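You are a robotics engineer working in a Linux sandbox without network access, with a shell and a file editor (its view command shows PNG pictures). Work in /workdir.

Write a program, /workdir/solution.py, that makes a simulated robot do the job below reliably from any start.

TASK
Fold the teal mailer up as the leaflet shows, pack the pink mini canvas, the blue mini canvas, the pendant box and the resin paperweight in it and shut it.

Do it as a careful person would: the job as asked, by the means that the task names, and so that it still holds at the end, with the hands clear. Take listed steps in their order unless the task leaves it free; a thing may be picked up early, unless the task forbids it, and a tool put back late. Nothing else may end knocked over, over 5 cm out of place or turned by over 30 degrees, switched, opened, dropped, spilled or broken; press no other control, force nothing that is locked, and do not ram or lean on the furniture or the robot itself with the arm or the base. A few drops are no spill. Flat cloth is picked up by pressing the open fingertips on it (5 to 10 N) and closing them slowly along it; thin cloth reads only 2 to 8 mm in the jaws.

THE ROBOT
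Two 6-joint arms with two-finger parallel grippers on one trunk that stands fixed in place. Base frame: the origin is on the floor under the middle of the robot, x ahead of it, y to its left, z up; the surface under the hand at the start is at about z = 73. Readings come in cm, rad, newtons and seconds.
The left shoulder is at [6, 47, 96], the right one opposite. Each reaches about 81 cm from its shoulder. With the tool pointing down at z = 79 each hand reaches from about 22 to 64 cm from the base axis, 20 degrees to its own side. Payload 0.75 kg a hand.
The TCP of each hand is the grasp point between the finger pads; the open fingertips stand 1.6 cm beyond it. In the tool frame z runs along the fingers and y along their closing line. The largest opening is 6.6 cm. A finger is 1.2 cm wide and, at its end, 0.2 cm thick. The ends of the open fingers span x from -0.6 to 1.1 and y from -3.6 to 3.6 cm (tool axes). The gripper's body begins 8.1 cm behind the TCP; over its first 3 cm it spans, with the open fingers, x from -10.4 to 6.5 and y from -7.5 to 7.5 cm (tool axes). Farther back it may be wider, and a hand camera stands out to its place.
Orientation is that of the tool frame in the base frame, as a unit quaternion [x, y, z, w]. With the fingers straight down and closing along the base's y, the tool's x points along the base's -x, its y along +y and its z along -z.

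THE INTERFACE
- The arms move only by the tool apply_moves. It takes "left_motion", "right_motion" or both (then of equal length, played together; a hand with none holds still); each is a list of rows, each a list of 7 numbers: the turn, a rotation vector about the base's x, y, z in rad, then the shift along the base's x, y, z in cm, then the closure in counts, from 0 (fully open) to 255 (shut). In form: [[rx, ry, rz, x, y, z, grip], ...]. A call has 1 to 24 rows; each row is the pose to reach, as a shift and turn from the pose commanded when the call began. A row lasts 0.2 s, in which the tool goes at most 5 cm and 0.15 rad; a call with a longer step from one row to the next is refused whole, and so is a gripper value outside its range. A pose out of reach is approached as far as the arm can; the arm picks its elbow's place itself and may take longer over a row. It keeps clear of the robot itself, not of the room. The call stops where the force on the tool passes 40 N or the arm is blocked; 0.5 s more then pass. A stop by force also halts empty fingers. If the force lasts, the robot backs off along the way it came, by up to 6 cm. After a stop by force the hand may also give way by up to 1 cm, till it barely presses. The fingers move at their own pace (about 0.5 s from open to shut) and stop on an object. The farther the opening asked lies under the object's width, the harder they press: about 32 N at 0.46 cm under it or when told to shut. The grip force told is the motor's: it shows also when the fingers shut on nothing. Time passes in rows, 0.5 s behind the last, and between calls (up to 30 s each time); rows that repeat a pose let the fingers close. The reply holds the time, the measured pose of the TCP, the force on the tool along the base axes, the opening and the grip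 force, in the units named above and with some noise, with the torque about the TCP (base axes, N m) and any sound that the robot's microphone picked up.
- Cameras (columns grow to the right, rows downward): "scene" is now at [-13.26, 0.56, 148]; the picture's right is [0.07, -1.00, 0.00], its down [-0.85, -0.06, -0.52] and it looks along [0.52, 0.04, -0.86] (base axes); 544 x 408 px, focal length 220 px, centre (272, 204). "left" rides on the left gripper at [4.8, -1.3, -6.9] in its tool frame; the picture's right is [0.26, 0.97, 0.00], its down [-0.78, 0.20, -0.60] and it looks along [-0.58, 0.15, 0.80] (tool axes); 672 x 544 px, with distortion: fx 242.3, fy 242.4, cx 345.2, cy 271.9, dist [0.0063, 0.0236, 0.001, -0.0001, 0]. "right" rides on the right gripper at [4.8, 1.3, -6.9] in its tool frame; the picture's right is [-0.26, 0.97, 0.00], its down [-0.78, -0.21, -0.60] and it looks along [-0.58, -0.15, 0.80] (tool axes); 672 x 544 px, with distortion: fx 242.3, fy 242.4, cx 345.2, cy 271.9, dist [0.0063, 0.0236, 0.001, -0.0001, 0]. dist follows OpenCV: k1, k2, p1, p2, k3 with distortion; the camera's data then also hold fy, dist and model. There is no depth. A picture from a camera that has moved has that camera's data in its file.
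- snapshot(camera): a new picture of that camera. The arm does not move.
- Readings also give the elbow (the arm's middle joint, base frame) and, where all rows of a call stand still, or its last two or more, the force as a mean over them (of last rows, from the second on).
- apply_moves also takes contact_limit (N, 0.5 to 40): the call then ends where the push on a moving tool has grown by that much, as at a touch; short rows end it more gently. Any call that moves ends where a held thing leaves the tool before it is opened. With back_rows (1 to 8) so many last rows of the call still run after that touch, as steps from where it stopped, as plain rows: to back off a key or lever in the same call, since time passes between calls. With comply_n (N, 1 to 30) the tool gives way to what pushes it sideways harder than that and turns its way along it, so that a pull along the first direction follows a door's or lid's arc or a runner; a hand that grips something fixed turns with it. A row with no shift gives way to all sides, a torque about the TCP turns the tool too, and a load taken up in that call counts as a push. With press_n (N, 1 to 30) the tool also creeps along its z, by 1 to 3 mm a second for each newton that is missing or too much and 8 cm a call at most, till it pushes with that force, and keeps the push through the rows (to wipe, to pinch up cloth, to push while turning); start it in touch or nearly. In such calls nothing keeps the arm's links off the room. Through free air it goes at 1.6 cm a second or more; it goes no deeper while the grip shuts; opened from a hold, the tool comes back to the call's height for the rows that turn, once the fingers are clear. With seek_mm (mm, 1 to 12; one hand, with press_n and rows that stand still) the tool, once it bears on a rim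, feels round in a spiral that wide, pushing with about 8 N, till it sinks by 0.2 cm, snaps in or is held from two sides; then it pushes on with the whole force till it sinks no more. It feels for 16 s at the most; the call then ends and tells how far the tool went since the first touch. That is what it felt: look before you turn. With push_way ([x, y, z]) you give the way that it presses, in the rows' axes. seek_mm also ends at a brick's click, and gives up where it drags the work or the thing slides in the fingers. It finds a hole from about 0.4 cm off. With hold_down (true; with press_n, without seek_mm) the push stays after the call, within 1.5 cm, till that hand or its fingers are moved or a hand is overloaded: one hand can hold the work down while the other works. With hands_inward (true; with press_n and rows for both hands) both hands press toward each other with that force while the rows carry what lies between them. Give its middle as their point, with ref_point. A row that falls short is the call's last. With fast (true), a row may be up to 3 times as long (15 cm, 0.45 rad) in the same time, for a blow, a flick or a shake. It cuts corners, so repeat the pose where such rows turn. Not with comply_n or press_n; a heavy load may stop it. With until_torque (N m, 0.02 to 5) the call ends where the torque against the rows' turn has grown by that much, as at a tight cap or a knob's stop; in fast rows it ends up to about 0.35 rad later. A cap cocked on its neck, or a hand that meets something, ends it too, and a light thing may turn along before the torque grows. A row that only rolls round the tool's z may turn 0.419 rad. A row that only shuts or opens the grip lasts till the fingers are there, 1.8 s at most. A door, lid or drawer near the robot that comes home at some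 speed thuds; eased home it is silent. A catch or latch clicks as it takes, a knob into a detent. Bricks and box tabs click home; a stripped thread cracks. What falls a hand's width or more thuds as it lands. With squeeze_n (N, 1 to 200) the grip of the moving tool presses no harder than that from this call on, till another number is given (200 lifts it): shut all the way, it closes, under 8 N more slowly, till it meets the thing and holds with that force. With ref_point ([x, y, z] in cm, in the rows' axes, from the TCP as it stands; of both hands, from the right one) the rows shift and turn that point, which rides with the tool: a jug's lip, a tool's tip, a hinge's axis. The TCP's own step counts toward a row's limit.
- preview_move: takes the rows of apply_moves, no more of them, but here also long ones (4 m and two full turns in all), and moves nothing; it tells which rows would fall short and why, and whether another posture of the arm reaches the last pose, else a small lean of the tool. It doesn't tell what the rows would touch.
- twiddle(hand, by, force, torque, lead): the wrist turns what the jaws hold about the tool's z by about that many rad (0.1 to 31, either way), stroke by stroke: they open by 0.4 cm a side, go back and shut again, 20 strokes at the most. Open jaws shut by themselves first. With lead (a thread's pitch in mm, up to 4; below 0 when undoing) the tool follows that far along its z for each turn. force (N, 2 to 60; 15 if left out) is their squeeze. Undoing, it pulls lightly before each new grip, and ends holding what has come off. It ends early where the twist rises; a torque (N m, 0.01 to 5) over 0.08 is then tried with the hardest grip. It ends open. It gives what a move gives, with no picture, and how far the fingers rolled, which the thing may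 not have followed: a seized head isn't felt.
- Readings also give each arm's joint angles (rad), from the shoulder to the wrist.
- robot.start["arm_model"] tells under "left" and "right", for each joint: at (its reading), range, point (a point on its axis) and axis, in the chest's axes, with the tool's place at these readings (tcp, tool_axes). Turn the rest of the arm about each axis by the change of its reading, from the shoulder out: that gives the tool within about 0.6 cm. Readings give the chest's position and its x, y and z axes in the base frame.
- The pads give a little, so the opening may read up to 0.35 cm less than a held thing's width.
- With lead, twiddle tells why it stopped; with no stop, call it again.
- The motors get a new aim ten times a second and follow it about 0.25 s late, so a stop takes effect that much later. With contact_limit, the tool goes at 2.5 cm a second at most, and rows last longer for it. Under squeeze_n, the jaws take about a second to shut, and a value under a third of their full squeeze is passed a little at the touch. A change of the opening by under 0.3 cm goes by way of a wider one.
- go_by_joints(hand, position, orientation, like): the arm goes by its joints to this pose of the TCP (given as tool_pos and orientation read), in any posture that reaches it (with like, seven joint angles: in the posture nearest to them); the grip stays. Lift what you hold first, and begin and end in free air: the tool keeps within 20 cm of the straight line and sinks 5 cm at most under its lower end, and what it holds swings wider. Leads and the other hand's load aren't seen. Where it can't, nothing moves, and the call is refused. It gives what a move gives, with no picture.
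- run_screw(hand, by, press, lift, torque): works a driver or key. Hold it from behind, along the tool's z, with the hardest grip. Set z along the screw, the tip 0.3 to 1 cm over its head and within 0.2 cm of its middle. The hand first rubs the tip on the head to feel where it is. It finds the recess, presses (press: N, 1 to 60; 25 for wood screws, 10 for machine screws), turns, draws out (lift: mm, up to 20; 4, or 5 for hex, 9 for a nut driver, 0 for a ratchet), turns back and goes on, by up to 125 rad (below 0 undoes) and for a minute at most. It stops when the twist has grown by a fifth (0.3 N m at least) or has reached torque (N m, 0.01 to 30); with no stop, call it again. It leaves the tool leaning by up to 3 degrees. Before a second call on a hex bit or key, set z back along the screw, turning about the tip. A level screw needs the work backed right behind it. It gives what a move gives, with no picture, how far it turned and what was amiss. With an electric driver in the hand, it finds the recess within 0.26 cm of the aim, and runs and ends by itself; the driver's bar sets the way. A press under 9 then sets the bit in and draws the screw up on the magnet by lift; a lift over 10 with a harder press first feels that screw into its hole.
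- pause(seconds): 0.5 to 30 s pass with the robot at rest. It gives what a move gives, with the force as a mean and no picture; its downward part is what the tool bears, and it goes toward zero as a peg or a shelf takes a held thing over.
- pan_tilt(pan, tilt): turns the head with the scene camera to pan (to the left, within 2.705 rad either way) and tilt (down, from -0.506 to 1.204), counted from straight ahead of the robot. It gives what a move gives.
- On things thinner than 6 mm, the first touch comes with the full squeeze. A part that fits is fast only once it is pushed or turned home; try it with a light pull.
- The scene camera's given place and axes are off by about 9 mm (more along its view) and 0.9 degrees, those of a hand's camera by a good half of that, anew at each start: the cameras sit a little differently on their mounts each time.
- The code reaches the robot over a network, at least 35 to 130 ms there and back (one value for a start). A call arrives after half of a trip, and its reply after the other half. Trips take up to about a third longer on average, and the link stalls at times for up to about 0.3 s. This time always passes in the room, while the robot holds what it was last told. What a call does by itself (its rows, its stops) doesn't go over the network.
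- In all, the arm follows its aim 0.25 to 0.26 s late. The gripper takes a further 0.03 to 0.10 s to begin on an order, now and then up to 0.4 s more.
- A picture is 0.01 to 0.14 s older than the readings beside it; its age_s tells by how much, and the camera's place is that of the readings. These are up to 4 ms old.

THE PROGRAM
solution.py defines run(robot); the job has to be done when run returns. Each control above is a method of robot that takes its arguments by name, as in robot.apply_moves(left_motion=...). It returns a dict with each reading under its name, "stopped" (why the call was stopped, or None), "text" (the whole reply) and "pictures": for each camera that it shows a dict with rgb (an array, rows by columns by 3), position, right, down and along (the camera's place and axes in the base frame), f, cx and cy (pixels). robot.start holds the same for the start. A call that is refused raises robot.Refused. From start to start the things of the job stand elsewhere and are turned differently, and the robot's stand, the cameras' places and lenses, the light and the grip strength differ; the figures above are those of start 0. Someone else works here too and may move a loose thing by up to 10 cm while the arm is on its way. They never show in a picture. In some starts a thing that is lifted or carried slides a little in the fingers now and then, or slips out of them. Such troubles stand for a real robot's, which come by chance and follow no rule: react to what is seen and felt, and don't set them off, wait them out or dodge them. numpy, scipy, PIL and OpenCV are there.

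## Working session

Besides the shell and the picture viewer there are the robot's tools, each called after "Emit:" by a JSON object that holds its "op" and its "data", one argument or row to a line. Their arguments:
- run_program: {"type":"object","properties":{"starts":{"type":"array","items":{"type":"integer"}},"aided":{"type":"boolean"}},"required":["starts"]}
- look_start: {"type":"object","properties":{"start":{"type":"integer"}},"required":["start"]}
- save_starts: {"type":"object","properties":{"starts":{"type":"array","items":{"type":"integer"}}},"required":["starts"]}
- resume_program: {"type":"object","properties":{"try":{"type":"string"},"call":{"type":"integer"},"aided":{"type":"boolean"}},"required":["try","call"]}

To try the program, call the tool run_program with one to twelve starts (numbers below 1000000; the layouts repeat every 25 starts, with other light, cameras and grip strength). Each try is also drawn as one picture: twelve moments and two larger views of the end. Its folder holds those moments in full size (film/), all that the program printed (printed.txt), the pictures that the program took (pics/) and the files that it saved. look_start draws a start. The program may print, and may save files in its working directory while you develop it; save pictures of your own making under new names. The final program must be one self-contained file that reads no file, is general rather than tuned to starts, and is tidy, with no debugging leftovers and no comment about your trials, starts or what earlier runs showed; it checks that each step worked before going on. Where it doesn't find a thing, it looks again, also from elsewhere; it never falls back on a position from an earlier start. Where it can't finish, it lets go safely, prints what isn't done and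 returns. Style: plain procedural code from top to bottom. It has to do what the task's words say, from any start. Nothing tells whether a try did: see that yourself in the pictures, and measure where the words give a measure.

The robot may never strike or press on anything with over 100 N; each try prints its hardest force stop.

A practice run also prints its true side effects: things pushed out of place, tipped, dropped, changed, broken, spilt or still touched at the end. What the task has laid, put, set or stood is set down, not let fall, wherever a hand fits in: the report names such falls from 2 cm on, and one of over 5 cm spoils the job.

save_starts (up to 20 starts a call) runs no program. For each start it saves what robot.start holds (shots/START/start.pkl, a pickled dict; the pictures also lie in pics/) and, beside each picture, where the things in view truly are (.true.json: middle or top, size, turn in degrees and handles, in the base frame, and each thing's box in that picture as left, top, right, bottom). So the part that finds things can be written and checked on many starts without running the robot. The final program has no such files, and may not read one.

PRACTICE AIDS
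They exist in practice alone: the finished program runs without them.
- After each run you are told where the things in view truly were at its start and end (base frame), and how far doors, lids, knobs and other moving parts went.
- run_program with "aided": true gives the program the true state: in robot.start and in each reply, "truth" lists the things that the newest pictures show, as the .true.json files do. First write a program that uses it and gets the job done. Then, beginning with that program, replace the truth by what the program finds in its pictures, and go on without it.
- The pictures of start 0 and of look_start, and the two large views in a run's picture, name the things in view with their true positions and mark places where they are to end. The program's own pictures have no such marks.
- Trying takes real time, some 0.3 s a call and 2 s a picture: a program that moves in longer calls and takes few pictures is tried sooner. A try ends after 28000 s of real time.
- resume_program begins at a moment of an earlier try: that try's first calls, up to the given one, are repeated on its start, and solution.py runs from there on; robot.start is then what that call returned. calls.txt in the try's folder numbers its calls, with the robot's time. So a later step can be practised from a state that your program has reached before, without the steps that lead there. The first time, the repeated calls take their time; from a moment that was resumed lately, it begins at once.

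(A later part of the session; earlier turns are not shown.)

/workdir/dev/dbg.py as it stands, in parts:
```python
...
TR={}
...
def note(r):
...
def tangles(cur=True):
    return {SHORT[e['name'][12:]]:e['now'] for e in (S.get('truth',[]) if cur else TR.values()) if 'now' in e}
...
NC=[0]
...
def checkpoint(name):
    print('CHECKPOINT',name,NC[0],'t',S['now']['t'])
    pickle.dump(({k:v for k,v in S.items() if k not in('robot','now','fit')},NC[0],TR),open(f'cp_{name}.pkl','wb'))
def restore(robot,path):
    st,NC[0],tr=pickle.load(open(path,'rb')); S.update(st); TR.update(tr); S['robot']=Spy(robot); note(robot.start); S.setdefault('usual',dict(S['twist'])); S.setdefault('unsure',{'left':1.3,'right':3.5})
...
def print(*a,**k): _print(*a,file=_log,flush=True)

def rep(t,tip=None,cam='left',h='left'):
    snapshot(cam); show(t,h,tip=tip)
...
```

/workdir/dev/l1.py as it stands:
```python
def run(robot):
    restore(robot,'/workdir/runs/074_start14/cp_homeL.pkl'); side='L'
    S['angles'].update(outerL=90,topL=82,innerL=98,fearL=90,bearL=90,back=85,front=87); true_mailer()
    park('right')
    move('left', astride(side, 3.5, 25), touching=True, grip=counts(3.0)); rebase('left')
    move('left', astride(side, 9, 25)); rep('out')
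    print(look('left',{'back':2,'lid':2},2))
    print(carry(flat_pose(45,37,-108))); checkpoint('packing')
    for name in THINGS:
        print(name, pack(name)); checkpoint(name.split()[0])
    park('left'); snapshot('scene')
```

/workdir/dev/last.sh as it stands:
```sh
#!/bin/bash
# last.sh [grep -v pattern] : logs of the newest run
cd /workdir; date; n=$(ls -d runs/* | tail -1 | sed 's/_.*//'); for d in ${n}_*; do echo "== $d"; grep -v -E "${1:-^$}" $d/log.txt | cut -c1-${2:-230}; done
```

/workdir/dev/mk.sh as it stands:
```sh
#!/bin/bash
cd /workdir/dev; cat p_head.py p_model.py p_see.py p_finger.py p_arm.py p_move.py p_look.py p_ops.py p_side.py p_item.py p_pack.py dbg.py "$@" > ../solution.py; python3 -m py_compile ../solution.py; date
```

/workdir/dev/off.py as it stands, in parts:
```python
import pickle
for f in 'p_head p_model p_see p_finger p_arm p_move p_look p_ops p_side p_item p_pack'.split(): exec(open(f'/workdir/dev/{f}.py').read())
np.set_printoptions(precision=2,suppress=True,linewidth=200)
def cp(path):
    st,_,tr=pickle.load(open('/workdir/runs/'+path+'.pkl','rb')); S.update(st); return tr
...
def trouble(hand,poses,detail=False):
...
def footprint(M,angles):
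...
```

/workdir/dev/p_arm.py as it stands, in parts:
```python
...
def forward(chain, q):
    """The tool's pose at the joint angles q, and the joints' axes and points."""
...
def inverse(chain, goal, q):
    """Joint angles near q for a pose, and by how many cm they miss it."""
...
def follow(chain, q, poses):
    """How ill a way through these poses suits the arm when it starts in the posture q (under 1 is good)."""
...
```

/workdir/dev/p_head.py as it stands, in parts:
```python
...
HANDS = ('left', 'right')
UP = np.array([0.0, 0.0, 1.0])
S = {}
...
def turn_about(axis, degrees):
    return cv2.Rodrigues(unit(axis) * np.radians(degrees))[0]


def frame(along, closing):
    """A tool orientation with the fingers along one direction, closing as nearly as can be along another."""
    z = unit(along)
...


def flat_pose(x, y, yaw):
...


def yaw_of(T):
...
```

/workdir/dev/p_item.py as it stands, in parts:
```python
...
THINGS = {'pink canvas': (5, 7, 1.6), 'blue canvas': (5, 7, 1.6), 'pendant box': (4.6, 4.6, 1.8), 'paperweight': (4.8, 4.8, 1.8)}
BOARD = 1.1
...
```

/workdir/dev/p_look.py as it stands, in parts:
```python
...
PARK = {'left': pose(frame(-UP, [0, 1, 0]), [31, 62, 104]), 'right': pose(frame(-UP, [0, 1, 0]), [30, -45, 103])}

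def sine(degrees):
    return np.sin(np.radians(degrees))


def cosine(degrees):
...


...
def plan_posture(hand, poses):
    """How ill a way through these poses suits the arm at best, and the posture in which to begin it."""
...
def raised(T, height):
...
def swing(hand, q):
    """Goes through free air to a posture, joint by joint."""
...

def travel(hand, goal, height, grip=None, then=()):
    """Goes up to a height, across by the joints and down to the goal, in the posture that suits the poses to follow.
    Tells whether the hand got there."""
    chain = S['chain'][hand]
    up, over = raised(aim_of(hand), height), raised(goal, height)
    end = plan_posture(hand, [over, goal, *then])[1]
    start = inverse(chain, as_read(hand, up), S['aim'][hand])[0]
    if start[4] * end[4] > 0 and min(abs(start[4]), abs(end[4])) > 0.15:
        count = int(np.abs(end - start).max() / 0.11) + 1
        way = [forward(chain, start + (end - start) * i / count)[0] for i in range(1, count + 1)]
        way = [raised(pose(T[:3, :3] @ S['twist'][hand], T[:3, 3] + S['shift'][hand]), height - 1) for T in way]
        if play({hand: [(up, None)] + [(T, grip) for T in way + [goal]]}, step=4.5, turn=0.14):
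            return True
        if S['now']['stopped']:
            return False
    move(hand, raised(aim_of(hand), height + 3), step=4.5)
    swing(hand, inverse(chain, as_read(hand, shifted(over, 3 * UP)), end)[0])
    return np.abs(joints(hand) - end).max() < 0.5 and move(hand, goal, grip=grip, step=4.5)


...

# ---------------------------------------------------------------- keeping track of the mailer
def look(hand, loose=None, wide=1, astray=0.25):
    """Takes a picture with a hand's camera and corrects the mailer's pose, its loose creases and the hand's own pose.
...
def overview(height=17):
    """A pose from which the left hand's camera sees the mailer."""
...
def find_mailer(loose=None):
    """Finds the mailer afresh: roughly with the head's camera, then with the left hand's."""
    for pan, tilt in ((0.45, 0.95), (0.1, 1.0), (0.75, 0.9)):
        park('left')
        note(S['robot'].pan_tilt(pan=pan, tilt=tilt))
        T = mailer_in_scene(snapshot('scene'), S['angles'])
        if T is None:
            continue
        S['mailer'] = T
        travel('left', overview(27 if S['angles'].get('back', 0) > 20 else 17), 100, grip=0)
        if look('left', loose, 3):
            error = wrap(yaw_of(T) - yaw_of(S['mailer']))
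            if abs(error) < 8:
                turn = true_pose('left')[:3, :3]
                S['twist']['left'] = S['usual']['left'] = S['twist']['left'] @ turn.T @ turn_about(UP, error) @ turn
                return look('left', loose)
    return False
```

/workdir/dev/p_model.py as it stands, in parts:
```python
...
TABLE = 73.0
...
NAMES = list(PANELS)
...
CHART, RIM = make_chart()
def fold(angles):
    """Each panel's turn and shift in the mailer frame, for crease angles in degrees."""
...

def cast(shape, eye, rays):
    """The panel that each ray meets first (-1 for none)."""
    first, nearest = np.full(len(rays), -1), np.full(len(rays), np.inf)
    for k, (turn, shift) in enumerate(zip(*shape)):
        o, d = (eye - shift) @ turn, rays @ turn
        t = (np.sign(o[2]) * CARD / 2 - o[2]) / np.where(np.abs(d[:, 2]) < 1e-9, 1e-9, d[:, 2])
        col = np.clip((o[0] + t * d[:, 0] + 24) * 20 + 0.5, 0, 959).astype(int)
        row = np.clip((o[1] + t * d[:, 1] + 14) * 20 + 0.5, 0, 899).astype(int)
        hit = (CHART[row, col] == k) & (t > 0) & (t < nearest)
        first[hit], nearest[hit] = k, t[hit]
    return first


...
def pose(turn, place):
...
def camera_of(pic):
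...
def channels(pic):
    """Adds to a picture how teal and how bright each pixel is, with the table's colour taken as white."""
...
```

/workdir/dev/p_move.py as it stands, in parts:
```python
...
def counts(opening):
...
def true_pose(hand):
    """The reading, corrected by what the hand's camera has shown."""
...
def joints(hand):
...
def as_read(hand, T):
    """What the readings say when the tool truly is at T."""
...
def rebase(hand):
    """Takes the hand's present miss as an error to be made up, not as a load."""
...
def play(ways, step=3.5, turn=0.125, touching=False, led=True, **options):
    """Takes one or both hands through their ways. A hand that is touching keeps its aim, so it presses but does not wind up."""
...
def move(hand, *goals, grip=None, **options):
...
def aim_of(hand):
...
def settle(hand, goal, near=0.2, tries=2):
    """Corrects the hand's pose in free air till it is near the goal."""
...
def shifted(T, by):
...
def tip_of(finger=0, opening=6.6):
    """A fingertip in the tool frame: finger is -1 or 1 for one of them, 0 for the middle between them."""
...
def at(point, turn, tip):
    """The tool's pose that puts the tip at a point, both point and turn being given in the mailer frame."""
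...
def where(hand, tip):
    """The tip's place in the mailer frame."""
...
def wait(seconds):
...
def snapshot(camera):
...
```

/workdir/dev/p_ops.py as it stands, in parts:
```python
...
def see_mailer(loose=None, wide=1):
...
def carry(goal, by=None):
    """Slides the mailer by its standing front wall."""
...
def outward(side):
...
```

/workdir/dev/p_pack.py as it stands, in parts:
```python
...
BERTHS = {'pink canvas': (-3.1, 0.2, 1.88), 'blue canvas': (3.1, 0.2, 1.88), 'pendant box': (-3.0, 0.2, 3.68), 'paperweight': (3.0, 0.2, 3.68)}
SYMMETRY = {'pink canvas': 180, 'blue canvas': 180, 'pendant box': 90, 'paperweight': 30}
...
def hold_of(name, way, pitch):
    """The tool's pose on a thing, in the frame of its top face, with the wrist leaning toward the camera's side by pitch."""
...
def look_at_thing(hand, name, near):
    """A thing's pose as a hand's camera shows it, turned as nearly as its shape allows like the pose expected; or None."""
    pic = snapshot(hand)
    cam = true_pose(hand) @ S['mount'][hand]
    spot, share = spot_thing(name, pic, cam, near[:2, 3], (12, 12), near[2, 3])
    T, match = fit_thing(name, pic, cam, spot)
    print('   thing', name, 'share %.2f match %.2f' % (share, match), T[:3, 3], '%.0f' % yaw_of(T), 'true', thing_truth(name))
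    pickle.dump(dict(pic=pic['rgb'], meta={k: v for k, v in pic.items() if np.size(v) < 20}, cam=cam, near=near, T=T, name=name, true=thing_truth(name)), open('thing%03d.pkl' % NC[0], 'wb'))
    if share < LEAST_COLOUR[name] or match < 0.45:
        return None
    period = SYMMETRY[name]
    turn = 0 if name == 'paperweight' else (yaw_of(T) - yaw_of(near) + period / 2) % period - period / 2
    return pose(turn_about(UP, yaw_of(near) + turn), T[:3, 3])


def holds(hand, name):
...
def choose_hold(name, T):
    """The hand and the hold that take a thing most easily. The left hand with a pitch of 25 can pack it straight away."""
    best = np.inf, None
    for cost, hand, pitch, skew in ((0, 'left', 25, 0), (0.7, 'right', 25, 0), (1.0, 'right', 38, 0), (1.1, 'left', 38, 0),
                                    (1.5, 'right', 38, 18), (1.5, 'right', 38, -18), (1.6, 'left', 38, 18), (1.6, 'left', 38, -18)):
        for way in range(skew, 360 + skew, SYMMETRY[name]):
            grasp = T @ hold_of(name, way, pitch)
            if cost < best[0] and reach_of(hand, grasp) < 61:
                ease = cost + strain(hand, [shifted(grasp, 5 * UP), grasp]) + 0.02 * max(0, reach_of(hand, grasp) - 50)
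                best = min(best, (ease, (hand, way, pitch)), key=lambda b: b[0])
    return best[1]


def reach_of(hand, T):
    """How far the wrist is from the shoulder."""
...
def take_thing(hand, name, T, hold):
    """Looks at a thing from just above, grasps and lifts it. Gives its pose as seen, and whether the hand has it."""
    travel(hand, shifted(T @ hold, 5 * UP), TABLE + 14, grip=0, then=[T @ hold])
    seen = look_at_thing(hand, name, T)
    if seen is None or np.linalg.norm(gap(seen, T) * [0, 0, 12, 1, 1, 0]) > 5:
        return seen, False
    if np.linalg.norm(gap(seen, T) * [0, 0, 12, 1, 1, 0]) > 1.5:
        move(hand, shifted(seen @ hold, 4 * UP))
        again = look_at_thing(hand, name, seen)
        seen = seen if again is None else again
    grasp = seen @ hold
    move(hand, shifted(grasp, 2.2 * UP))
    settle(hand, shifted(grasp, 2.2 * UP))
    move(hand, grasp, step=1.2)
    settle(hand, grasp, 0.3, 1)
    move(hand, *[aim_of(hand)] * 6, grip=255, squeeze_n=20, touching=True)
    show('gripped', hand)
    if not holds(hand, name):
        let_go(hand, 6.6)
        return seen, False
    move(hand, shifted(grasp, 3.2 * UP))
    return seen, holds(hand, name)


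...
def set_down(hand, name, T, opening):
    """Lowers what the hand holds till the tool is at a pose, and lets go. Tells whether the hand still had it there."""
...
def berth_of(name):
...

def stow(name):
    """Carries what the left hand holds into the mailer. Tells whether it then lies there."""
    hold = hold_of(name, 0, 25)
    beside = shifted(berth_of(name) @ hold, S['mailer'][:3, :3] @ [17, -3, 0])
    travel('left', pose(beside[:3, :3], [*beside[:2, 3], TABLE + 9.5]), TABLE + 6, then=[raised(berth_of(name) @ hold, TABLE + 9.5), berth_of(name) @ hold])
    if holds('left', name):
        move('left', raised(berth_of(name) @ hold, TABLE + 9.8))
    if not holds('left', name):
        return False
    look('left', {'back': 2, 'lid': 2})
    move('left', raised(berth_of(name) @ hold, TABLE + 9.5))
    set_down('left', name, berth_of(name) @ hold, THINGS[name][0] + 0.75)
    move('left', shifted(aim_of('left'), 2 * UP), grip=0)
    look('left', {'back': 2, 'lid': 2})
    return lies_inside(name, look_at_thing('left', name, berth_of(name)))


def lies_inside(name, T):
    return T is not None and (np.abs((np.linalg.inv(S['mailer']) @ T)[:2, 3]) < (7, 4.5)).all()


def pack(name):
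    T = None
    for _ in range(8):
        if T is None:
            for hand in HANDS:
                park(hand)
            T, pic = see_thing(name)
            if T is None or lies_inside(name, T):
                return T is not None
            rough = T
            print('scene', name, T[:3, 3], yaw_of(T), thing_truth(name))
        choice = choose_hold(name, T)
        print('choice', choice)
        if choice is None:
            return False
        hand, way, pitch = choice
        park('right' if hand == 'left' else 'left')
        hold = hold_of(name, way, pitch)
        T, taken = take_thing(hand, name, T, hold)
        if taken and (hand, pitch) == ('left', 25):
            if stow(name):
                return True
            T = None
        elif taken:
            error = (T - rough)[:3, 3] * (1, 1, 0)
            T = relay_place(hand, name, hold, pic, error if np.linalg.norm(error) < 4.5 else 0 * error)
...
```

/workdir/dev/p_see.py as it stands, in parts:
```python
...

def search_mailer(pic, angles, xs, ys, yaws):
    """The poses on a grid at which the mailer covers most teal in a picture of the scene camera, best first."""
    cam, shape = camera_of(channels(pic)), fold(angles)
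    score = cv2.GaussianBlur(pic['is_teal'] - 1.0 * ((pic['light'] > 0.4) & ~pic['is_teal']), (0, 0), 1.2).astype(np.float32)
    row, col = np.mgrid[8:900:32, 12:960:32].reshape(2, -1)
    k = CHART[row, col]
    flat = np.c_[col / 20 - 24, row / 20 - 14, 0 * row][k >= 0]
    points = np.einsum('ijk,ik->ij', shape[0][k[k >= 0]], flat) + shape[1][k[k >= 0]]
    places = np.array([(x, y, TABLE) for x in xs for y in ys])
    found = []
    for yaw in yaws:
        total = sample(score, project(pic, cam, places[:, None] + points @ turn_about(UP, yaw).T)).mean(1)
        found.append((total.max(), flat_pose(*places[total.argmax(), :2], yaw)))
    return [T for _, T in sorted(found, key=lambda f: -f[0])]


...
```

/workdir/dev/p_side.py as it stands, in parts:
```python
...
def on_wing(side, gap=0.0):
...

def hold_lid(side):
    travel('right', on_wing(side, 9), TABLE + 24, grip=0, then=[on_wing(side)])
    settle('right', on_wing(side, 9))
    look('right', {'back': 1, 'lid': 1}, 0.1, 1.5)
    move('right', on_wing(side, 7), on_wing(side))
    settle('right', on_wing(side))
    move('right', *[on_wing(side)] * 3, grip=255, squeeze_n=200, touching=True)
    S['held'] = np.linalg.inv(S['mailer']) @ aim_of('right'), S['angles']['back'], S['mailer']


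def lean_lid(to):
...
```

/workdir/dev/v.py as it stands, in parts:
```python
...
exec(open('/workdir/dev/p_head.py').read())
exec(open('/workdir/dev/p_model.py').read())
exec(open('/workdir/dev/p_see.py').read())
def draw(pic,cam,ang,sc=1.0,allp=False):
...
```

View /workdir/dev/m.png

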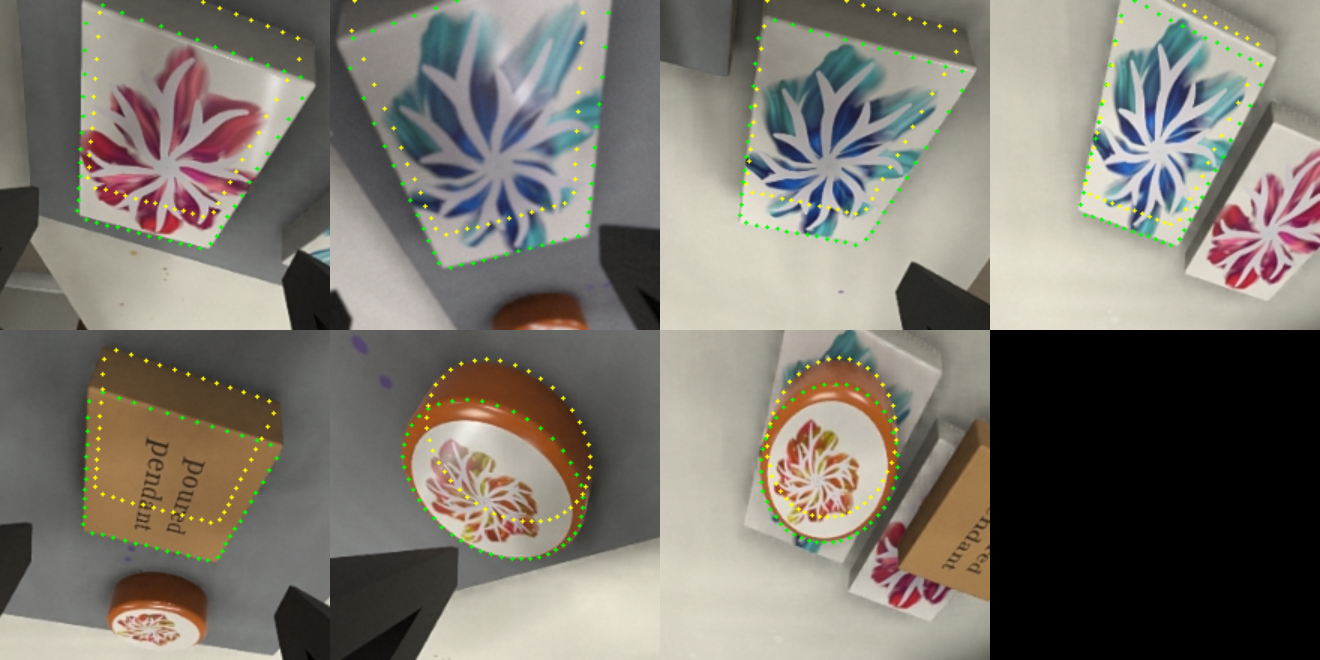

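```bash
cd /workdir/dev; python3 - <<'E'
s=open('p_model.py').read()
old=s[s.index("    cam, shape = camera_of(channels(pic)), fold(angles)\n"):s.index("    places = np.array([(x, y, TABLE)")]
s=s.replace(old,"""    cam, points = camera_of(channels(pic)), surface(angles)
    score = cv2.GaussianBlur(pic['is_teal'] - 1.0 * ((pic['light'] > 0.4) & ~pic['is_teal']), (0, 0), 1.2).astype(np.float32)
""") if False else s
open('p_model.py','w').write(s)
s=open('p_see.py').read() if 'def search_mailer' in open('p_see.py').read() else None
print(s is not None)
E
grep -n "def search_mailer\|def on_panel" p_*.py; python3 - <<'E'
import re
f='/workdir/dev/p_see.py'
s=open(f).read()
old=s[s.index("    cam, shape = camera_of(channels(pic)), fold(angles)\n"):s.index("    places = np.array([(x, y, TABLE)")]
s=s.replace(old,"""    cam, points = camera_of(channels(pic)), surface(angles)
    score = cv2.GaussianBlur(pic['is_teal'] - 1.0 * ((pic['light'] > 0.4) & ~pic['is_teal']), (0, 0), 1.2).astype(np.float32)
""")
open(f,'w').write(s)
f='/workdir/dev/p_model.py'
s=open(f).read()
s=s.replace('''def cast(shape, eye, rays):''','''def surface(angles):
    """Points all over the mailer, in its own frame."""
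    turns, shifts = fold(angles)
    row, col = np.mgrid[8:900:32, 12:960:32].reshape(2, -1)
    k = CHART[row, col]
    flat = np.c_[col / 20 - 24, row / 20 - 14, 0 * row][k >= 0]
    return np.einsum('ijk,ik->ij', turns[k[k >= 0]], flat) + shifts[k[k >= 0]]


def cast(shape, eye, rays):''')
open(f,'w').write(s)
f='/workdir/dev/p_look.py'
s=open(f).read()
a=s.index('def travel('); b=s.index('# ---------------------------------------------------------------- keeping track')
s=s[:a]+'''def passing_height(T):
    """How high the tool must be, at this place and so turned, for the hand to pass over the mailer."""
    if 'mailer' not in S:
        return TABLE
    card = surface(S['angles']) @ S['mailer'][:3, :3].T + S['mailer'][:3, 3]
    hand = HAND @ T[:3, :3].T
    near = np.linalg.norm(card[:, None, :2] - T[:2, 3] - hand[:, :2], axis=2) < 4
    return np.where(near, card[:, 2:] + 3.5 - hand[:, 2], TABLE).max()


def travel(hand, goal, height=TABLE + 9, grip=None, then=()):
    """Goes up, across by the joints and down to the goal, in the posture that suits the poses to follow.
    Keeps above the mailer and above the given height. Tells whether the hand got there."""
    chain = S['chain'][hand]
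    up, over = (raised(T, max(height, passing_height(T))) for T in (aim_of(hand), goal))
    end = plan_posture(hand, [over, goal, *then])[1]
    start = inverse(chain, as_read(hand, up), S['aim'][hand])[0]
    if start[4] * end[4] > 0 and min(abs(start[4]), abs(end[4])) > 0.15:
        count = int(np.abs(end - start).max() / 0.11) + 1
        way = [forward(chain, start + (end - start) * i / count)[0] for i in range(count + 1)]
        way = [pose(T[:3, :3] @ S['twist'][hand], T[:3, 3] + S['shift'][hand]) for T in way]
        need = [max(height - 1, passing_height(T)) for T in way]
        way = [raised(T, max(need[max(i - 1, 0):i + 2])) for i, T in enumerate(way)]
        if play({hand: [(way[0], None)] + [(T, grip) for T in way[1:] + [goal]]}, step=4.5, turn=0.14):
            return True
        if S['now']['stopped']:
            return False
    height = max(height + 3, TABLE + 9 + surface(S['angles'])[:, 2].max())
    move(hand, raised(aim_of(hand), height), step=4.5)
    swing(hand, inverse(chain, as_read(hand, raised(over, height)), end)[0])
    return np.abs(joints(hand) - end).max() < 0.8 and move(hand, goal, grip=grip, step=4.5)


def park(hand):
    if np.linalg.norm(true_pose(hand)[:3, 3] - PARK[hand][:3, 3]) > 4:
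        travel(hand, PARK[hand], TABLE + 12)


'''+s[b:]
s=s.replace('''def sine(degrees):''','''# Points on the outside of a hand, in the tool frame: its fingers, their rail, the camera, the box behind and the wrist.
HAND = np.array([(x, y, z) for xs, ys, z in (((0.4,), (-3.5, 0, 3.5), 1.7), ((0,), (-5.5, 0, 5.5), -3), ((-2, 2), (-7.5, -2.5, 2.5, 7.5), -8),
                                             ((6.5,), (-2, 2), -7), ((-6.5, -11), (-2, 2), -9), ((-2.5, 2.5), (-2.5, 2.5), -16), ((-2.5, 2.5), (-2.5, 2.5), -22))
                 for x in xs for y in ys])


def sine(degrees):''',1).replace("103])}\n\n\n# Points","103])}\n# Points")
open(f,'w').write(s)
E
cat > t32.py <<'E'
exec(open('/workdir/dev/off.py').read())
cp('074_start14/cp_homeL'); S['twist']={h:np.eye(3) for h in HANDS}; S['shift']={h:np.zeros(3) for h in HANDS}
A=dict(front=87,back=85,**{k+s:v for s in 'LR' for k,v in dict(outer=90,top=82,inner=98,fear=90,bear=90).items()})
h=hold_of('pink canvas',0,25)
for st in ((45,37,-108),(44,37,-65),(44,37,-55),(46,36,-70),(47,33,-75),(47,33,-85),(48,32,-90),(46,33,-150),(46,38,-140),(44,40,-140)):
    S['mailer']=M=flat_pose(*st); r=[]
    for n in ('pink canvas','blue canvas'):
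        B=berth_of(n)@h; g=M@pose(np.eye(3),[17,-3,1.88])@h
        b,q=trouble('left',[raised(g,82.5),raised(B,82.5),B],True); r.append(f'{b:.2f} q3 {q[:,3].min():.0f}..{q[:,3].max():.0f} q4 {q[:,4].min():.0f}..{q[:,4].max():.0f} q5 {q[:,5].min():.0f}..{q[:,5].max():.0f}')
    print(st,r,g[:2,3],footprint(M,A)[1])
E
python3 t32.py
```

```text
p_model.py:71:def on_panel(angles, name, x, y, up=0.0):
p_see.py:17:def search_mailer(pic, angles, xs, ys, yaws):
(45, 37, -108) ['0.39 q3 -34..65 q4 5..20 q5 -74..57', '0.08 q3 -34..-2 q4 1..20 q5 3..57'] [36.54 21.87] [55.87 48.1  95.42]
(44, 37, -65) ['0.15 q3 -69..-31 q4 19..49 q5 81..111', '0.13 q3 -53..-31 q4 25..49 q5 83..100'] [48.13 20.17] [56.1  52.25 95.42]
(44, 37, -55) ['0.15 q3 -61..-29 q4 24..56 q5 90..114', '0.12 q3 -48..-29 q4 30..56 q5 90..105'] [50.99 21.14] [57.53 52.13 95.42]
(46, 36, -70) ['0.14 q3 -64..-30 q4 17..48 q5 73..100', '0.12 q3 -51..-30 q4 24..48 q5 76..92'] [48.65 18.87] [57.24 51.14 95.42]
(47, 33, -75) ['0.13 q3 -58..-29 q4 18..48 q5 68..92', '0.11 q3 -47..-29 q4 24..48 q5 71..86'] [48.15 15.71] [57.3  47.91 95.42]
(47, 33, -85) ['0.12 q3 -58..-29 q4 12..41 q5 50..80', '0.11 q3 -49..-30 q4 18..41 q5 59..78'] [45.13 15.77] [55.27 47.11 95.42]
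(48, 32, -90) ['0.10 q3 -48..-24 q4 11..38 q5 40..68', '0.10 q3 -44..-28 q4 17..38 q5 51..69'] [44.63 15.  ] [55.71 45.55 95.42]
(46, 33, -150) ['0.59 q3 35..48 q4 15..36 q5 -93..-72', '0.59 q3 39..59 q4 15..29 q5 -100..-72'] [29.59 27.42] [61.25 43.03 95.42]
(46, 38, -140) ['0.44 q3 36..51 q4 12..33 q5 -95..-63', '0.44 q3 40..65 q4 12..26 q5 -103..-63'] [30.81 29.65] [60.9  48.75 95.42]
(44, 40, -140) ['1.71 q3 39..55 q4 12..33 q5 -102..-71', '1.71 q3 43..71 q4 12..26 q5 -113..-71'] [28.81 31.65] [58.9  50.75 95.42]Traceback (most recent call last):
  File "<stdin>", line 2, in <module>
ValueError: substring not found
```

```bash
cd /workdir/dev; grep -n "surface" p_*.py | head; python3 - <<'E'
f='/workdir/dev/p_pack.py'
s=open(f).read()
s=s.replace("""    period = SYMMETRY[name]
""","""    top = np.clip(T[2, 3] + 0.25 - THINGS[name][2], TABLE - 0.1, TABLE + BOARD + 0.3) + THINGS[name][2]
    period = SYMMETRY[name]
""").replace("return pose(turn_about(UP, yaw_of(near) + turn), T[:3, 3])","return pose(turn_about(UP, yaw_of(near) + turn), [*T[:2, 3], top])")
s=s.replace("""((0, 'left', 25, 0), (0.7, 'right', 25, 0), (1.0, 'right', 38, 0), (1.1, 'left', 38, 0),
                                    (1.5, 'right', 38, 18), (1.5, 'right', 38, -18), (1.6, 'left', 38, 18), (1.6, 'left', 38, -18))""",
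"""((0, 'left', 25, 0), (1.0, 'right', 25, 0), (1.3, 'right', 38, 0), (1.4, 'left', 38, 0),
                                    (1.8, 'right', 38, 18), (1.8, 'right', 38, -18), (1.9, 'left', 38, 18), (1.9, 'left', 38, -18))""")
s=s.replace("travel(hand, shifted(T @ hold, 5 * UP), TABLE + 14, grip=0, then=[T @ hold])","travel(hand, shifted(T @ hold, 5 * UP), grip=0, then=[T @ hold])")
a=s.index("def stow(name):"); b=s.index("def lies_inside")
s=s[:a]+'''def stow(name):
    """Carries what the left hand holds into the mailer. Tells whether it then lies there."""
    hold = hold_of(name, 0, 25)

    def over(x, y):
        return S['mailer'] @ pose(np.eye(3), [x, y, 7.6 + THINGS[name][2]]) @ hold

    travel('left', over(15, -7), TABLE + 6, then=[over(*BERTHS[name][:2]), berth_of(name) @ hold])
    if not (holds('left', name) and see_mailer({'back': 2, 'lid': 2}, 2)):
        return False
    move('left', over(*BERTHS[name][:2]))
    look('left', {'back': 2, 'lid': 2})
    if not (holds('left', name) and set_down('left', name, berth_of(name) @ hold, THINGS[name][0] + 0.75)):
        return False
    move('left', over(BERTHS[name][0], -2), grip=0)
    return see_mailer({'back': 2, 'lid': 2}) and lies_inside(name, look_at_thing('left', name, berth_of(name)))


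'''+s[b:]
s=s.replace("""    for _ in range(8):
        if T is None:
            for hand in HANDS:
                park(hand)
""","""    for attempt in range(8):
        if T is None:
            for hand in HANDS[attempt == 0:]:
                park(hand)
""").replace("""        park('right' if hand == 'left' else 'left')
""","""        if hand == 'left' or true_pose('left')[1, 3] < 28:
            park('right' if hand == 'left' else 'left')
""")
open(f,'w').write(s)
f='/workdir/dev/p_look.py'
s=open(f).read()
s=s.replace("travel('left', overview(27 if S['angles'].get('back', 0) > 20 else 17), 100, grip=0)","travel('left', overview(27 if S['angles'].get('back', 0) > 20 else 17), TABLE + 17)")
open(f,'w').write(s)
E
sed -i 's/flat_pose(45,37,-108)/flat_pose(44,37,-65)/' l1.py; ./mk.sh l1.py
```

```text
p_look.py:54:    card = surface(S['angles']) @ S['mailer'][:3, :3].T + S['mailer'][:3, 3]
p_look.py:77:    height = max(height + 3, TABLE + 9 + surface(S['angles'])[:, 2].max())
p_model.py:78:def surface(angles):
p_see.py:19:    cam, points = camera_of(channels(pic)), surface(angles)
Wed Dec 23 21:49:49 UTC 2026
```

Emit:
{"op": "resume_program", "data": {
  "try": "074_start14",
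  "call": 376,
  "aided": true
}}

```text
start 14: the program ran to its end; ended at 779 s after 139 calls; force stops 0; side effects: none; picture: runs/076_start14/film.png
truly, at the start (base frame, cm): teal mailer middle [38.6, 31.0, 73.1], turned -27.0 degrees; pink mini canvas middle [28.1, -7.0, 74.9], turned -15.0 degrees; teal mailer inside top [38.8, 31.3, 73.3], turned -27.0 degrees; blue mini canvas middle [36.0, -9.1, 74.9], turned -22.0 degrees; pendant box middle [31.6, 3.4, 75.0], turned -25.0 degrees; resin paperweight middle [39.5, 1.3, 75.0], turned -19.0 degrees; order board middle [33.8, -2.6, 73.5], turned -19.0 degrees; teal mailer left outer wall middle [27.3, 36.8, 73.1], turned to -0.0 degrees (shut 90.0, open 0.0); teal mailer back wall middle [42.6, 38.8, 73.1], turned to -0.0 degrees (shut 90.0, open 0.0); teal mailer front wall middle [34.6, 23.2, 73.1], turned to 0.0 degrees (shut 90.0, open 0.0); teal mailer left wall top middle [24.4, 38.3, 73.1], turned to -0.0 degrees (shut 90.0, open 0.0); teal mailer left back ear middle [31.8, 44.2, 73.1], turned to 0.0 degrees (shut 90.0, open 0.0); teal mailer left front ear middle [23.9, 28.8, 73.1], turned to -0.0 degrees (shut 90.0, open 0.0); teal mailer left inner wall middle [21.6, 39.7, 73.1], turned to 0.0 degrees (shut 90.0, open 0.0); teal mailer right outer wall middle [50.0, 25.2, 73.1], turned to -0.0 degrees (shut 90.0, open 0.0); teal mailer lid middle [46.6, 46.5, 73.1], turned to -0.0 degrees (shut 90.0, open 0.0)
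truly, at the end (base frame, cm): teal mailer middle [44.9, 35.8, 73.1], turned -66.0 degrees; pink mini canvas middle [43.3, 39.2, 74.1], turned 112.0 degrees; teal mailer inside top [45.3, 36.0, 73.3], turned -66.0 degrees; blue mini canvas middle [46.4, 33.3, 74.1], turned -66.0 degrees; pendant box middle [44.2, 39.3, 75.8], turned 23.0 degrees; resin paperweight middle [46.3, 33.2, 75.8], turned 65.0 degrees; teal mailer left lid wing middle [46.8, 48.6, 84.8], turned to -0.9 degrees (shut 90.0, open 0.0); teal mailer left wall top middle [41.0, 44.5, 79.0], turned to 81.7 degrees (shut 90.0, open 0.0); teal mailer tuck flap middle [51.9, 39.0, 92.9], turned to 0.1 degrees (shut 90.0, open 0.0); teal mailer left outer wall middle [40.9, 44.8, 76.1], turned to 89.5 degrees (shut 90.0, open 0.0); teal mailer left front ear middle [37.9, 43.1, 76.1], turned to 89.5 degrees (shut 90.0, open 0.0); teal mailer left inner wall middle [41.2, 44.2, 76.2], turned to 97.5 degrees (shut 90.0, open 0.0); teal mailer lid middle [51.2, 38.7, 84.7], turned to 0.1 degrees (shut 90.0, open 0.0); purple poured coaster middle [46.5, -50.5, 73.4], turned -86.0 degrees; teal mailer front wall middle [39.4, 33.3, 76.0], turned to 86.7 degrees (shut 90.0, open 0.0); teal mailer back wall middle [50.5, 38.4, 76.1], turned to 84.8 degrees (shut 90.0, open 0.0)
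truly, parts that move: teal mailer left outer wall turns from 90 (shut) to 0 (open) degrees: -0 at the start, -0 to 89.5 on the way, 89.5 at the end; teal mailer back wall turns from 90 (shut) to 0 (open) degrees: -0 at the start, -0 to 84.9 on the way, 84.8 at the end; teal mailer front wall turns from 90 (shut) to 0 (open) degrees: 0 at the start, 0 to 86.7 on the way, 86.7 at the end; teal mailer left wall top turns from 90 (shut) to 0 (open) degrees: -0 at the start, -0 to 81.7 on the way, 81.7 at the end; teal mailer left back ear turns from 90 (shut) to 0 (open) degrees: 0 at the start, 0 to 89.5 on the way, 89.5 at the end; teal mailer left front ear turns from 90 (shut) to 0 (open) degrees: -0 at the start, -0 to 89.5 on the way, 89.5 at the end; teal mailer left inner wall turns from 90 (shut) to 0 (open) degrees: 0 at the start, 0 to 97.6 on the way, 97.5 at the end; teal mailer right outer wall turns from 90 (shut) to 0 (open) degrees: -0 at the start, -0 to 89.5 on the way, 89.5 at the end
```

```bash
/workdir/dev/last.sh '^$' 220
```

```text
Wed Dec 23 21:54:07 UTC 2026
== runs/076_start14
  joints 378 right [ 12. -25.   0. 118.  -2.  88.   9.] -> [ 12. -24.   0. 118.  -1.  88.   9.] t 609.2 612.0
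382 out l [-9.8  4.7  9.4] F[-2.  1. -8.] w3.0 | [42.5, 29.0, 73.1] y-131 t0 back=85 bearL=90 fearL=90 front=87 innerL=98 outerL=90 topL=82
383 look0 l ok 110/199 err [-0.07 -0.49] -0.3 lid=1(0) back=85(85) tw[-2.1  1.1 -1. ] sh[-0.   0.   0.1] 0.2s
True
387 look1 l ok 67/139 err [0.96 0.43] -1.1 front=88(87) tw[-0.1 -0.3  0. ] sh[-0. -0.  0.] 0.2s
390 taken l [-2.4 -5.9  3.2] F[-12.   6.  10.] w0.2 | [42.9, 28.5, 73.1] y-131 t0 back=85 bearL=90 fearL=90 fearR=90 front=87 innerL=98 innerR=96 outerL=90 topL=82 topR=83
395 look2 l ok 76/142 err [-1.01  2.07] -1.1 front=94(87) tw[ 1.6  1.4 -0. ] sh[ 0.  -0.  -0.6] 0.2s
True
CHECKPOINT packing 395 t 637.6
scene pink canvas [30.56 -7.18 75.15] 165.73999980809504 ([28.1, -7.0], 75.7, -15.0, 0)
choice ('left', 0, 25)
   thing pink canvas share 0.32 match 0.79 [27.27 -8.01 73.97] 164 true ([28.1, -7.0], 75.7, -15.0, 0)
   thing pink canvas share 0.36 match 0.90 [27.26 -7.77 73.6 ] 165 true ([28.1, -7.0], 75.7, -15.0, 0)
406 gripped l [ 35.6 -33.1   0.4] F[-4.  7.  6.] w4.9 | [44.9, 35.8, 73.1] y-66 t0 bearR=90 front=87 outerR=90 topR=83
410 look3 l ok 116/265 err [ 0.45 -0.75] -0.8 lid=0(0) back=85(85) tw[-0.9  1.4  0.3] sh[-0.   0.  -0.2] 0.2s
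412 look4 l ok 53/130 err [ 0.3  -0.69] -1.4 lid=1(0) back=86(85) tw[-0.1 -0.2 -0.2] sh[ 0.  -0.  -0.2] 0.2s
416 down l [-3.1  0.1  0.6] F[-9.  3. 11.] w4.9 | [44.9, 35.8, 73.1] y-66 t0 back=85 bearL=90 fearL=90 front=87 innerL=98 innerR=96 outerL=90 outerR=90 topL=82
   true ([43.4, 38.7], 75.3, 114.0, 3)
421 look5 l ok 67/155 err [ 0.12 -0.78] -1.5 lid=2(0) back=85(85) tw[-0.1 -0.3 -0. ] sh[ 0.   0.  -0.2] 0.2s
   thing pink canvas share 0.37 match 0.94 [43.57 37.83 74.76] 113 true ([43.4, 38.6], 74.9, 114.0, 0)
pink canvas True
CHECKPOINT pink 422 t 669.1
scene blue canvas [39.36 -9.69 75.15] 158.6568871471353 ([36.0, -9.1], 75.7, -22.0, 0)
choice ('right', 180, 25)
   thing blue canvas share 0.30 match 0.96 [ 37.33 -10.3   75.48] 159 true ([36.0, -9.1], 75.7, -22.0, 0)
   thing blue canvas share 0.27 match 0.97 [ 37.39 -10.33  75.4 ] 160 true ([36.0, -9.1], 75.7, -22.0, 0)
433 gripped r [ 39.  -24.7   1.3] F[-3. -4.  5.] w4.9 | [44.9, 35.8, 73.1] y-66 t0 back=85 fearL=90 front=87 innerL=98 outerL=90 topL=82 topR=83
relay to [29.  13.5 74.6] 159.19635318815367
   TEXT 437 ["right hand out of reach, approached as far as the arm can: row 2 (row 2: the arm would meet the robot's body; short by 1.0 cm and 0.0 rad)"]
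437 down r [ 13.6 -22.9   1.3] F[ -7. -23.   4.] w4.9 | [44.9, 35.8, 73.1] y-66 t0 back=85 fearL=90 front=87 innerL=98 innerR=96 outerL=90 topL=82 topR=83 right hand out of reach, approached as far as the arm can: row 2 
   true ([27.8, 15.4], 75.3, -19.0, 1)
choice ('left', 180, 25)
   thing blue canvas share 0.31 match 0.79 [28.3  14.82 74.2 ] 158 true ([27.8, 15.3], 74.6, -21.0, 0)
   thing blue canvas share 0.31 match 0.78 [28.27 14.73 74.28] 158 true ([27.8, 15.3], 74.6, -21.0, 0)
449 gripped l [ 12.3 -23.1   0.2] F[ 1. -0.  4.] w4.9 | [44.9, 35.8, 73.1] y-66 t0 back=85 front=87 innerL=98 outerL=90 topL=82 topR=83
452 look6 l ok 76/190 err [ 0.37 -0.74] -0.8 lid=1(0) back=83(85) tw[-0.3  1.7  0.2] sh[-0.  -0.  -0.1] 0.2s
454 look7 l ok 55/151 err [ 0.36 -0.64] -1.1 lid=2(0) back=85(85) tw[-0.3 -0.3  0. ] sh[ 0.  -0.  -0.2] 0.2s
458 down l [3.  0.1 0.6] F[ 0. -2.  9.] w4.9 | [44.9, 35.8, 73.1] y-66 t0 back=85 bearL=90 front=87 innerL=98 innerR=96 outerL=90 outerR=90 topL=82 topR=83
   true ([46.4, 33.3], 75.0, -66.0, 1)
463 look8 l ok 79/189 err [ 0.26 -0.72] -1.3 lid=2(0) back=84(85) tw[-0.2 -0.   0. ] sh[ 0.   0.  -0.2] 0.2s
   thing blue canvas share 0.35 match 0.75 [46.39 33.48 74.26] 22 true ([46.4, 33.3], 74.9, -66.0, 0)
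blue canvas True
CHECKPOINT blue 464 t 720.5
scene pendant box [33.95  3.61 75.35] 65.1115409353283 ([31.6, 3.4], 75.9, -25.0, 0)
choice ('left', 180, 25)
   thing pendant box share 0.64 match 0.94 [31.22  2.77 75.6 ] 64 true ([31.6, 3.4], 75.9, -25.0, 0)
   thing pendant box share 0.60 match 0.96 [31.21  2.74 75.64] 64 true ([31.6, 3.4], 75.9, -25.0, 0)
476 gripped l [ 24.4 -25.3   1.3] F[-0.  0.  3.] w4.5 | [44.9, 35.8, 73.1] y-66 t0 back=85 fearR=90 front=87 innerL=98 outerR=90 topR=83
479 look9 l ok 102/196 err [ 0.4  -0.76] -0.8 lid=2(0) back=83(85) tw[-0.2  0.1  0.1] sh[-0.   0.  -0.4] 0.2s
481 look10 l ok 49/122 err [ 0.16 -0.7 ] -1.5 lid=3(0) back=84(85) tw[ 0.3 -0.4 -0.4] sh[ 0.  -0.  -0.2] 0.1s
483 down l [-3.   0.3  2.7] F[-0. -0. 12.] w4.5 | [44.9, 35.8, 73.1] y-66 t0 back=85 fearL=90 front=87 innerL=98 innerR=96 outerL=90 topL=82 topR=83
   true ([44.2, 38.9], 76.7, 24.0, 0)
488 look11 l ok 67/153 err [ 0.12 -0.82] -1.4 lid=4(0) back=83(85) tw[ 0.2 -0.6 -0.1] sh[ 0.   0.  -0.2] 0.1s
   thing pendant box share 0.59 match 0.96 [44.78 38.15 76.32] 23 true ([44.3, 38.8], 76.7, 24.0, 0)
pendant box True
CHECKPOINT pendant 489 t 746.2
scene paperweight [42.13  1.46 75.35] 0.0 ([39.5, 1.3], 75.9, -19.0, 0)
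choice ('left', 210, 25)
   thing paperweight share 0.24 match 0.95 [39.15  0.9  75.03] 0 true ([39.5, 1.3], 75.9, -19.0, 0)
   thing paperweight share 0.28 match 0.97 [39.25  0.82 75.08] 0 true ([39.5, 1.3], 75.9, -19.0, 0)
499 gripped l [ 29.5 -18.5   1.1] F[-8. 10.  4.] w4.7 | [44.9, 35.8, 73.1] y-66 t0 back=85 front=87 innerL=98 topL=82 topR=83
502 look12 l ok 118/202 err [ 0.39 -0.76] -0.7 lid=4(0) back=82(85) tw[-0.3  0.3  0.2] sh[-0.  -0.  -0.4] 0.2s
504 look13 l ok 56/157 err [ 0.35 -0.65] -1.0 lid=5(0) back=83(85) tw[-0.1 -0.  -0. ] sh[ 0.  -0.  -0.2] 0.2s
506 down l [3.  0.2 2.2] F[ 2. -1.  6.] w4.7 | [44.9, 35.8, 73.1] y-66 t0 back=85 bearL=90 front=87 innerL=98 innerR=96 outerL=90 outerR=90 topL=82 topR=83
   true ([46.3, 33.2], 76.9, 65.0, 2)
511 look14 l ok 73/189 err [ 0.28 -0.7 ] -1.3 lid=4(0) back=83(85) tw[-0.1 -0.2 -0. ] sh[ 0.   0.  -0.2] 0.1s
   thing paperweight share 0.25 match 0.95 [46.87 32.66 76.08] 0 true ([46.3, 33.2], 76.7, 65.0, 0)
paperweight True
CHECKPOINT paperweight 512 t 771.8
```

```bash
cd /workdir/dev
cat > p_shut.py <<'E'


# ---------------------------------------------------------------- the wings, the tuck flap and the lid
def on_lid(point, turn, tip):
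    """The tool's pose that puts a tip at a point, both point and turn being given as on the flat blank and riding with the lid."""
    turns, shifts = fold(S['angles'])
    k = NAMES.index('lid')
    return at(turns[k] @ point + shifts[k], turns[k] @ turn, tip)


def by_wing(side, reach, ahead, opening):
    """The pose and grip that put the front fingertip so far out from a wing's crease and so far ahead of the lid."""
    out = outward(side)
    turn = frame(-out * cosine(24) - [0, sine(24), 0], -out[0] * UP)
    return on_lid(out * (8.67 + reach) + [0, 18.2, ahead], turn, tip_of(-int(out[0]), opening)), counts(opening)


def fold_wing(hand, side):
    """One finger pushes the wing round its crease, then both squeeze it against the lid."""
    play({hand: [by_wing(side, 7.5, -2, 0), by_wing(side, 3.3, -2, 0)]}, squeeze_n=200)
    settle(hand, by_wing(side, 3.3, -2, 0)[0])
    for angles in ((0, 15, 30, 45), (60, 75, 90), (105, 118, 130)):
        play({hand: [by_wing(side, 3.3 * cosine(a), 3.3 * sine(a), 3.3 * sine(a) + 1.3 * (a > 50)) for a in angles]}, step=0.7, touching=True)
        rep('wing %s %d' % (side, angles[-1]), cam='scene', h=hand)
    move(hand, *[by_wing(side, -2.7, 2.2, 2.3)[0]] * 4, grip=255, squeeze_n=9, touching=True)
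    rep('squeezed', cam='scene', h=hand)


def leave_wing(hand, side):
    play({hand: [by_wing(side, -2.4, 4.6, 6)] * 2}, squeeze_n=200, touching=True)
    rebase(hand)
    play({hand: [by_wing(side, 3, 4.8, 6), by_wing(side, 8, 4.8, 6)]}, step=2)


def cupping(s, lid, tuck, lean, span=3.3):
    """The pose and grip that put one fingertip on the lid's back and the other on the tuck flap's, the hand leaning toward the lid's back."""
    S['angles'].update(lid=lid)
    crease, normal = np.array([0, 23.15, 0]), np.array([0, -sine(tuck), cosine(tuck)])
    tip = crease + span * np.array([0, cosine(tuck), sine(tuck)]) - 0.14 * normal
    along, closing = np.array([0, -cosine(lean), sine(lean)]), np.array([0, sine(lean), cosine(lean)])
    opening = np.clip((tip[2] + 0.14) / closing[2], 0, 6.6)
    return on_lid(tip, frame(along, s * closing), tip_of(s, opening)), counts(opening)
E
cat > t33.py <<'E'
exec(open('/workdir/dev/off.py').read()); exec(open('/workdir/dev/p_shut.py').read())
cp('076_start14/cp_paperweight'); S['twist']={h:np.eye(3) for h in HANDS}; S['shift']={h:np.zeros(3) for h in HANDS}
S['angles']=A=dict(front=87,back=85,lid=0,**{k+s:v for s in 'LR' for k,v in dict(outer=90,top=82,inner=98,fear=90,bear=90).items()})
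for st in ((41,26,90),(41,28,90),(43,26,85),(42,26,80),(44,25,75),(42,27,100)):
    S['mailer']=M=flat_pose(*st); S['angles']['lid']=0; print(st)
    for hand,side in (('right','L'),('left','R')):
        b,q=trouble(hand,[by_wing(side,*a)[0] for a in ((8,0,0),(-2.4,0,0),(7.5,-2,0),(3.3,-2,0),(0,3.3,4.6),(-2.7,2.2,2.3),(8,4.8,6))],True); print('  ',hand,round(b,2),q.min(0).round(),q.max(0).round(),round(reach_of(hand,by_wing(side,0,3.3,4.6)[0]),1))
    for s in (1,-1):
        P=[cupping(s,*a)[0] for a in ((0,0,10),(0,50,20),(0,105,35),(30,105,42),(50,105,42),(72,105,42))]
        b,q=trouble('left',P,True); print('   cup',s,round(b,2),q.min(0).round(),q.max(0).round())
E
python3 t33.py
```

```text
(41, 26, 90)
   right 0.18 [  51.   40.   61.  -89.  -35. -144.] [  60.   57.   96.  -61.  -26. -109.] 52.7
   left 0.11 [-31.  22. 125.  55.  71.  15.] [-10.  26. 137.  73.  81.  20.] 29.4
   cup 1 0.18 [ 25.  -6.  74. -62.  35. -68.] [ 54.  42. 136.  10.  86.  13.]
   cup -1 6.99 [ 24.  -7.  74. 118. -87. -69.] [ 53.  42. 138. 175. -34.  13.]
(41, 28, 90)
   right 0.38 [53. 42. 52. 82. 25. 39.] [ 61.  61.  91. 117.  33.  81.] 54.4
   left 0.11 [-34.  22. 123.  52.  73.  15.] [-14.  27. 136.  70.  83.  21.] 29.9
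   cup 1 0.22 [ 22.  -9.  77. -63.  33. -70.] [ 52.  41. 140.   9.  85.  12.]
   cup -1 6.75 [ 22. -10.  77. 117. -86. -71.] [ 50.  40. 141. 175. -32.  12.]
(43, 26, 85)
   right 0.18 [  53.   40.   58.  -89.  -31. -148.] [  60.   58.   95.  -52.  -20. -106.] 53.0
   left 0.11 [-27.  26. 114.  53.  75.  20.] [ -9.  31. 127.  68.  85.  25.] 33.8
   cup 1 0.26 [ 25.  -5.  66. -64.  30. -72.] [ 48.  47. 137.   8.  91.   6.]
   cup -1 5.3 [ 24.  -6.  67. -64.  29. 107.] [ 47.  46. 138.   8.  91. 175.]
(42, 26, 80)
   right 0.64 [  58.   39.   62.  -77.  -27. -162.] [  64.   56.   98.  -33.  -14. -115.] 52.1
   left 0.1 [-26.  27. 109.  49.  78.  21.] [ -9.  34. 124.  63.  88.  26.] 35.4
   cup 1 0.34 [ 26.  -8.  68. -65.  25. -75.] [ 47.  45. 140.   7.  90.   3.]
   cup -1 4.23 [ 25.  -9.  69. -66.  24. 104.] [ 46.  45. 141.   7.  90. 175.]
(44, 25, 75)
   right 0.75 [ 59.  39.  62. 112.   9.   9.] [ 65.  56.  98. 160.  25.  59.] 52.1
   left 0.1 [-22.  31.  97.  49.  81.  25.] [ -7.  39. 114.  60.  93.  30.] 39.6
   cup 1 0.38 [ 27.  -5.  58. -64.  19. -78.] [ 42.  51. 138.   5.  96.  -5.]
   cup -1 1.53 [ 27.  -6.  58. -64.  18. 101.] [ 41.  51. 138.   5.  96. 174.]
(42, 27, 100)
   right 0.85 [45. 46. 43. 74. 40. 53.] [55. 65. 82. 95. 47. 84.] 56.4
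   left 0.32 [-34.  18. 136.  62.  67.  10.] [-10.  22. 146.  84.  75.  16.] 25.5
   cup 1 0.09 [ 21.  -3.  75. -58.  40. -63.] [ 55.  42. 131.  13.  85.  17.]
   cup -1 7.75 [ 20.  -4.  75. 122. -86. -63.] [ 54.  41. 132. 175. -40.  17.]
```

```bash
cd /workdir/dev; python3 - <<'E'
f='/workdir/dev/p_side.py'
s=open(f).read()
s=s.replace("def hold_lid(side):","def hold_lid(side, deeper=0.0):").replace("""    travel('right', on_wing(side, 9), TABLE + 24, grip=0, then=[on_wing(side)])""","""    travel('right', on_wing(side, 9), TABLE + 14, grip=0, then=[on_wing(side, -deeper)])""")
s=s.replace("""    move('right', on_wing(side, 7), on_wing(side))
    settle('right', on_wing(side))
    move('right', *[on_wing(side)] * 3, grip=255, squeeze_n=200, touching=True)""","""    move('right', on_wing(side, 7), on_wing(side, -deeper))
    settle('right', on_wing(side, -deeper))
    move('right', *[on_wing(side, -deeper)] * 3, grip=255, squeeze_n=200, touching=True)""")
open(f,'w').write(s)
s=open('dbg.py').read()
s+='''def lidrep(t):
    a={}
    for c in ('scene','left'): snapshot(c); a.update(tangles())
    r=S['now']; m=TR['teal mailer']
    print(f"{NC[0]} {t} F{np.array(r['left_ft_force']).round(0)} R{np.array(r['right_ft_force']).round(0)} w{r['left_grip_width']:.2f}/{r['right_grip_width']:.2f} | {m['centre']} y{m['yaw']:.0f} t{m['tilt']:.0f}",' '.join(f'{k}={v:.1f}' for k,v in sorted(a.items()) if k in('front','back','lid','tuck','wingL','wingR')))
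'''
open('dbg.py','w').write(s)
E
sed -i "s/rep('wing %s %d' % (side, angles\[-1\]), cam='scene', h=hand)/lidrep('wing %s %d' % (side, angles[-1]))/; s/rep('squeezed', cam='scene', h=hand)/lidrep('squeezed')/" p_shut.py
sed -i 's/p_pack.py dbg.py/p_pack.py p_shut.py dbg.py/' mk.sh; sed -i 's/p_item p_pack/p_item p_pack p_shut/' off.py
cat > l2.py <<'E'
def run(robot):
    restore(robot,'/workdir/runs/076_start14/cp_paperweight.pkl')
    S['angles'].update(back=85,front=87,lid=0); note(S['robot'].pan_tilt(pan=0.5,tilt=1.0))
    print(carry(flat_pose(41,26,90))); S['angles'].update(back=85,front=87,lid=0)
    travel('left', by_wing('R',9,-2,0)[0], grip=0, then=[by_wing('R',-2.7,2.2,2.3)[0]])
    look('left', {'lid':1}, 1); checkpoint('closing')
    hold_lid('L', 2.4); lean_lid(85); lidrep('held'); mine=S['mailer']
    look('left', {'lid':2}, 1); checkpoint('lidheld')
    fold_wing('left','R'); checkpoint('wingR')
    lefts=S['mailer']; S['mailer']=mine
    move('right', aim_of('right'), aim_of('right'), grip=counts(4), squeeze_n=200, touching=True); rebase('right')
    play({'right':[by_wing('L',7.5,2,4)]}); lidrep('released')
    fold_wing('right','L'); wait(24); lidrep('waited'); checkpoint('wings')
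    S['mailer']=lefts
    leave_wing('left','R'); lidrep('left R'); checkpoint('wingsleft')
E
./mk.sh l2.py
```

```text
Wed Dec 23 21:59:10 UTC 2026
```

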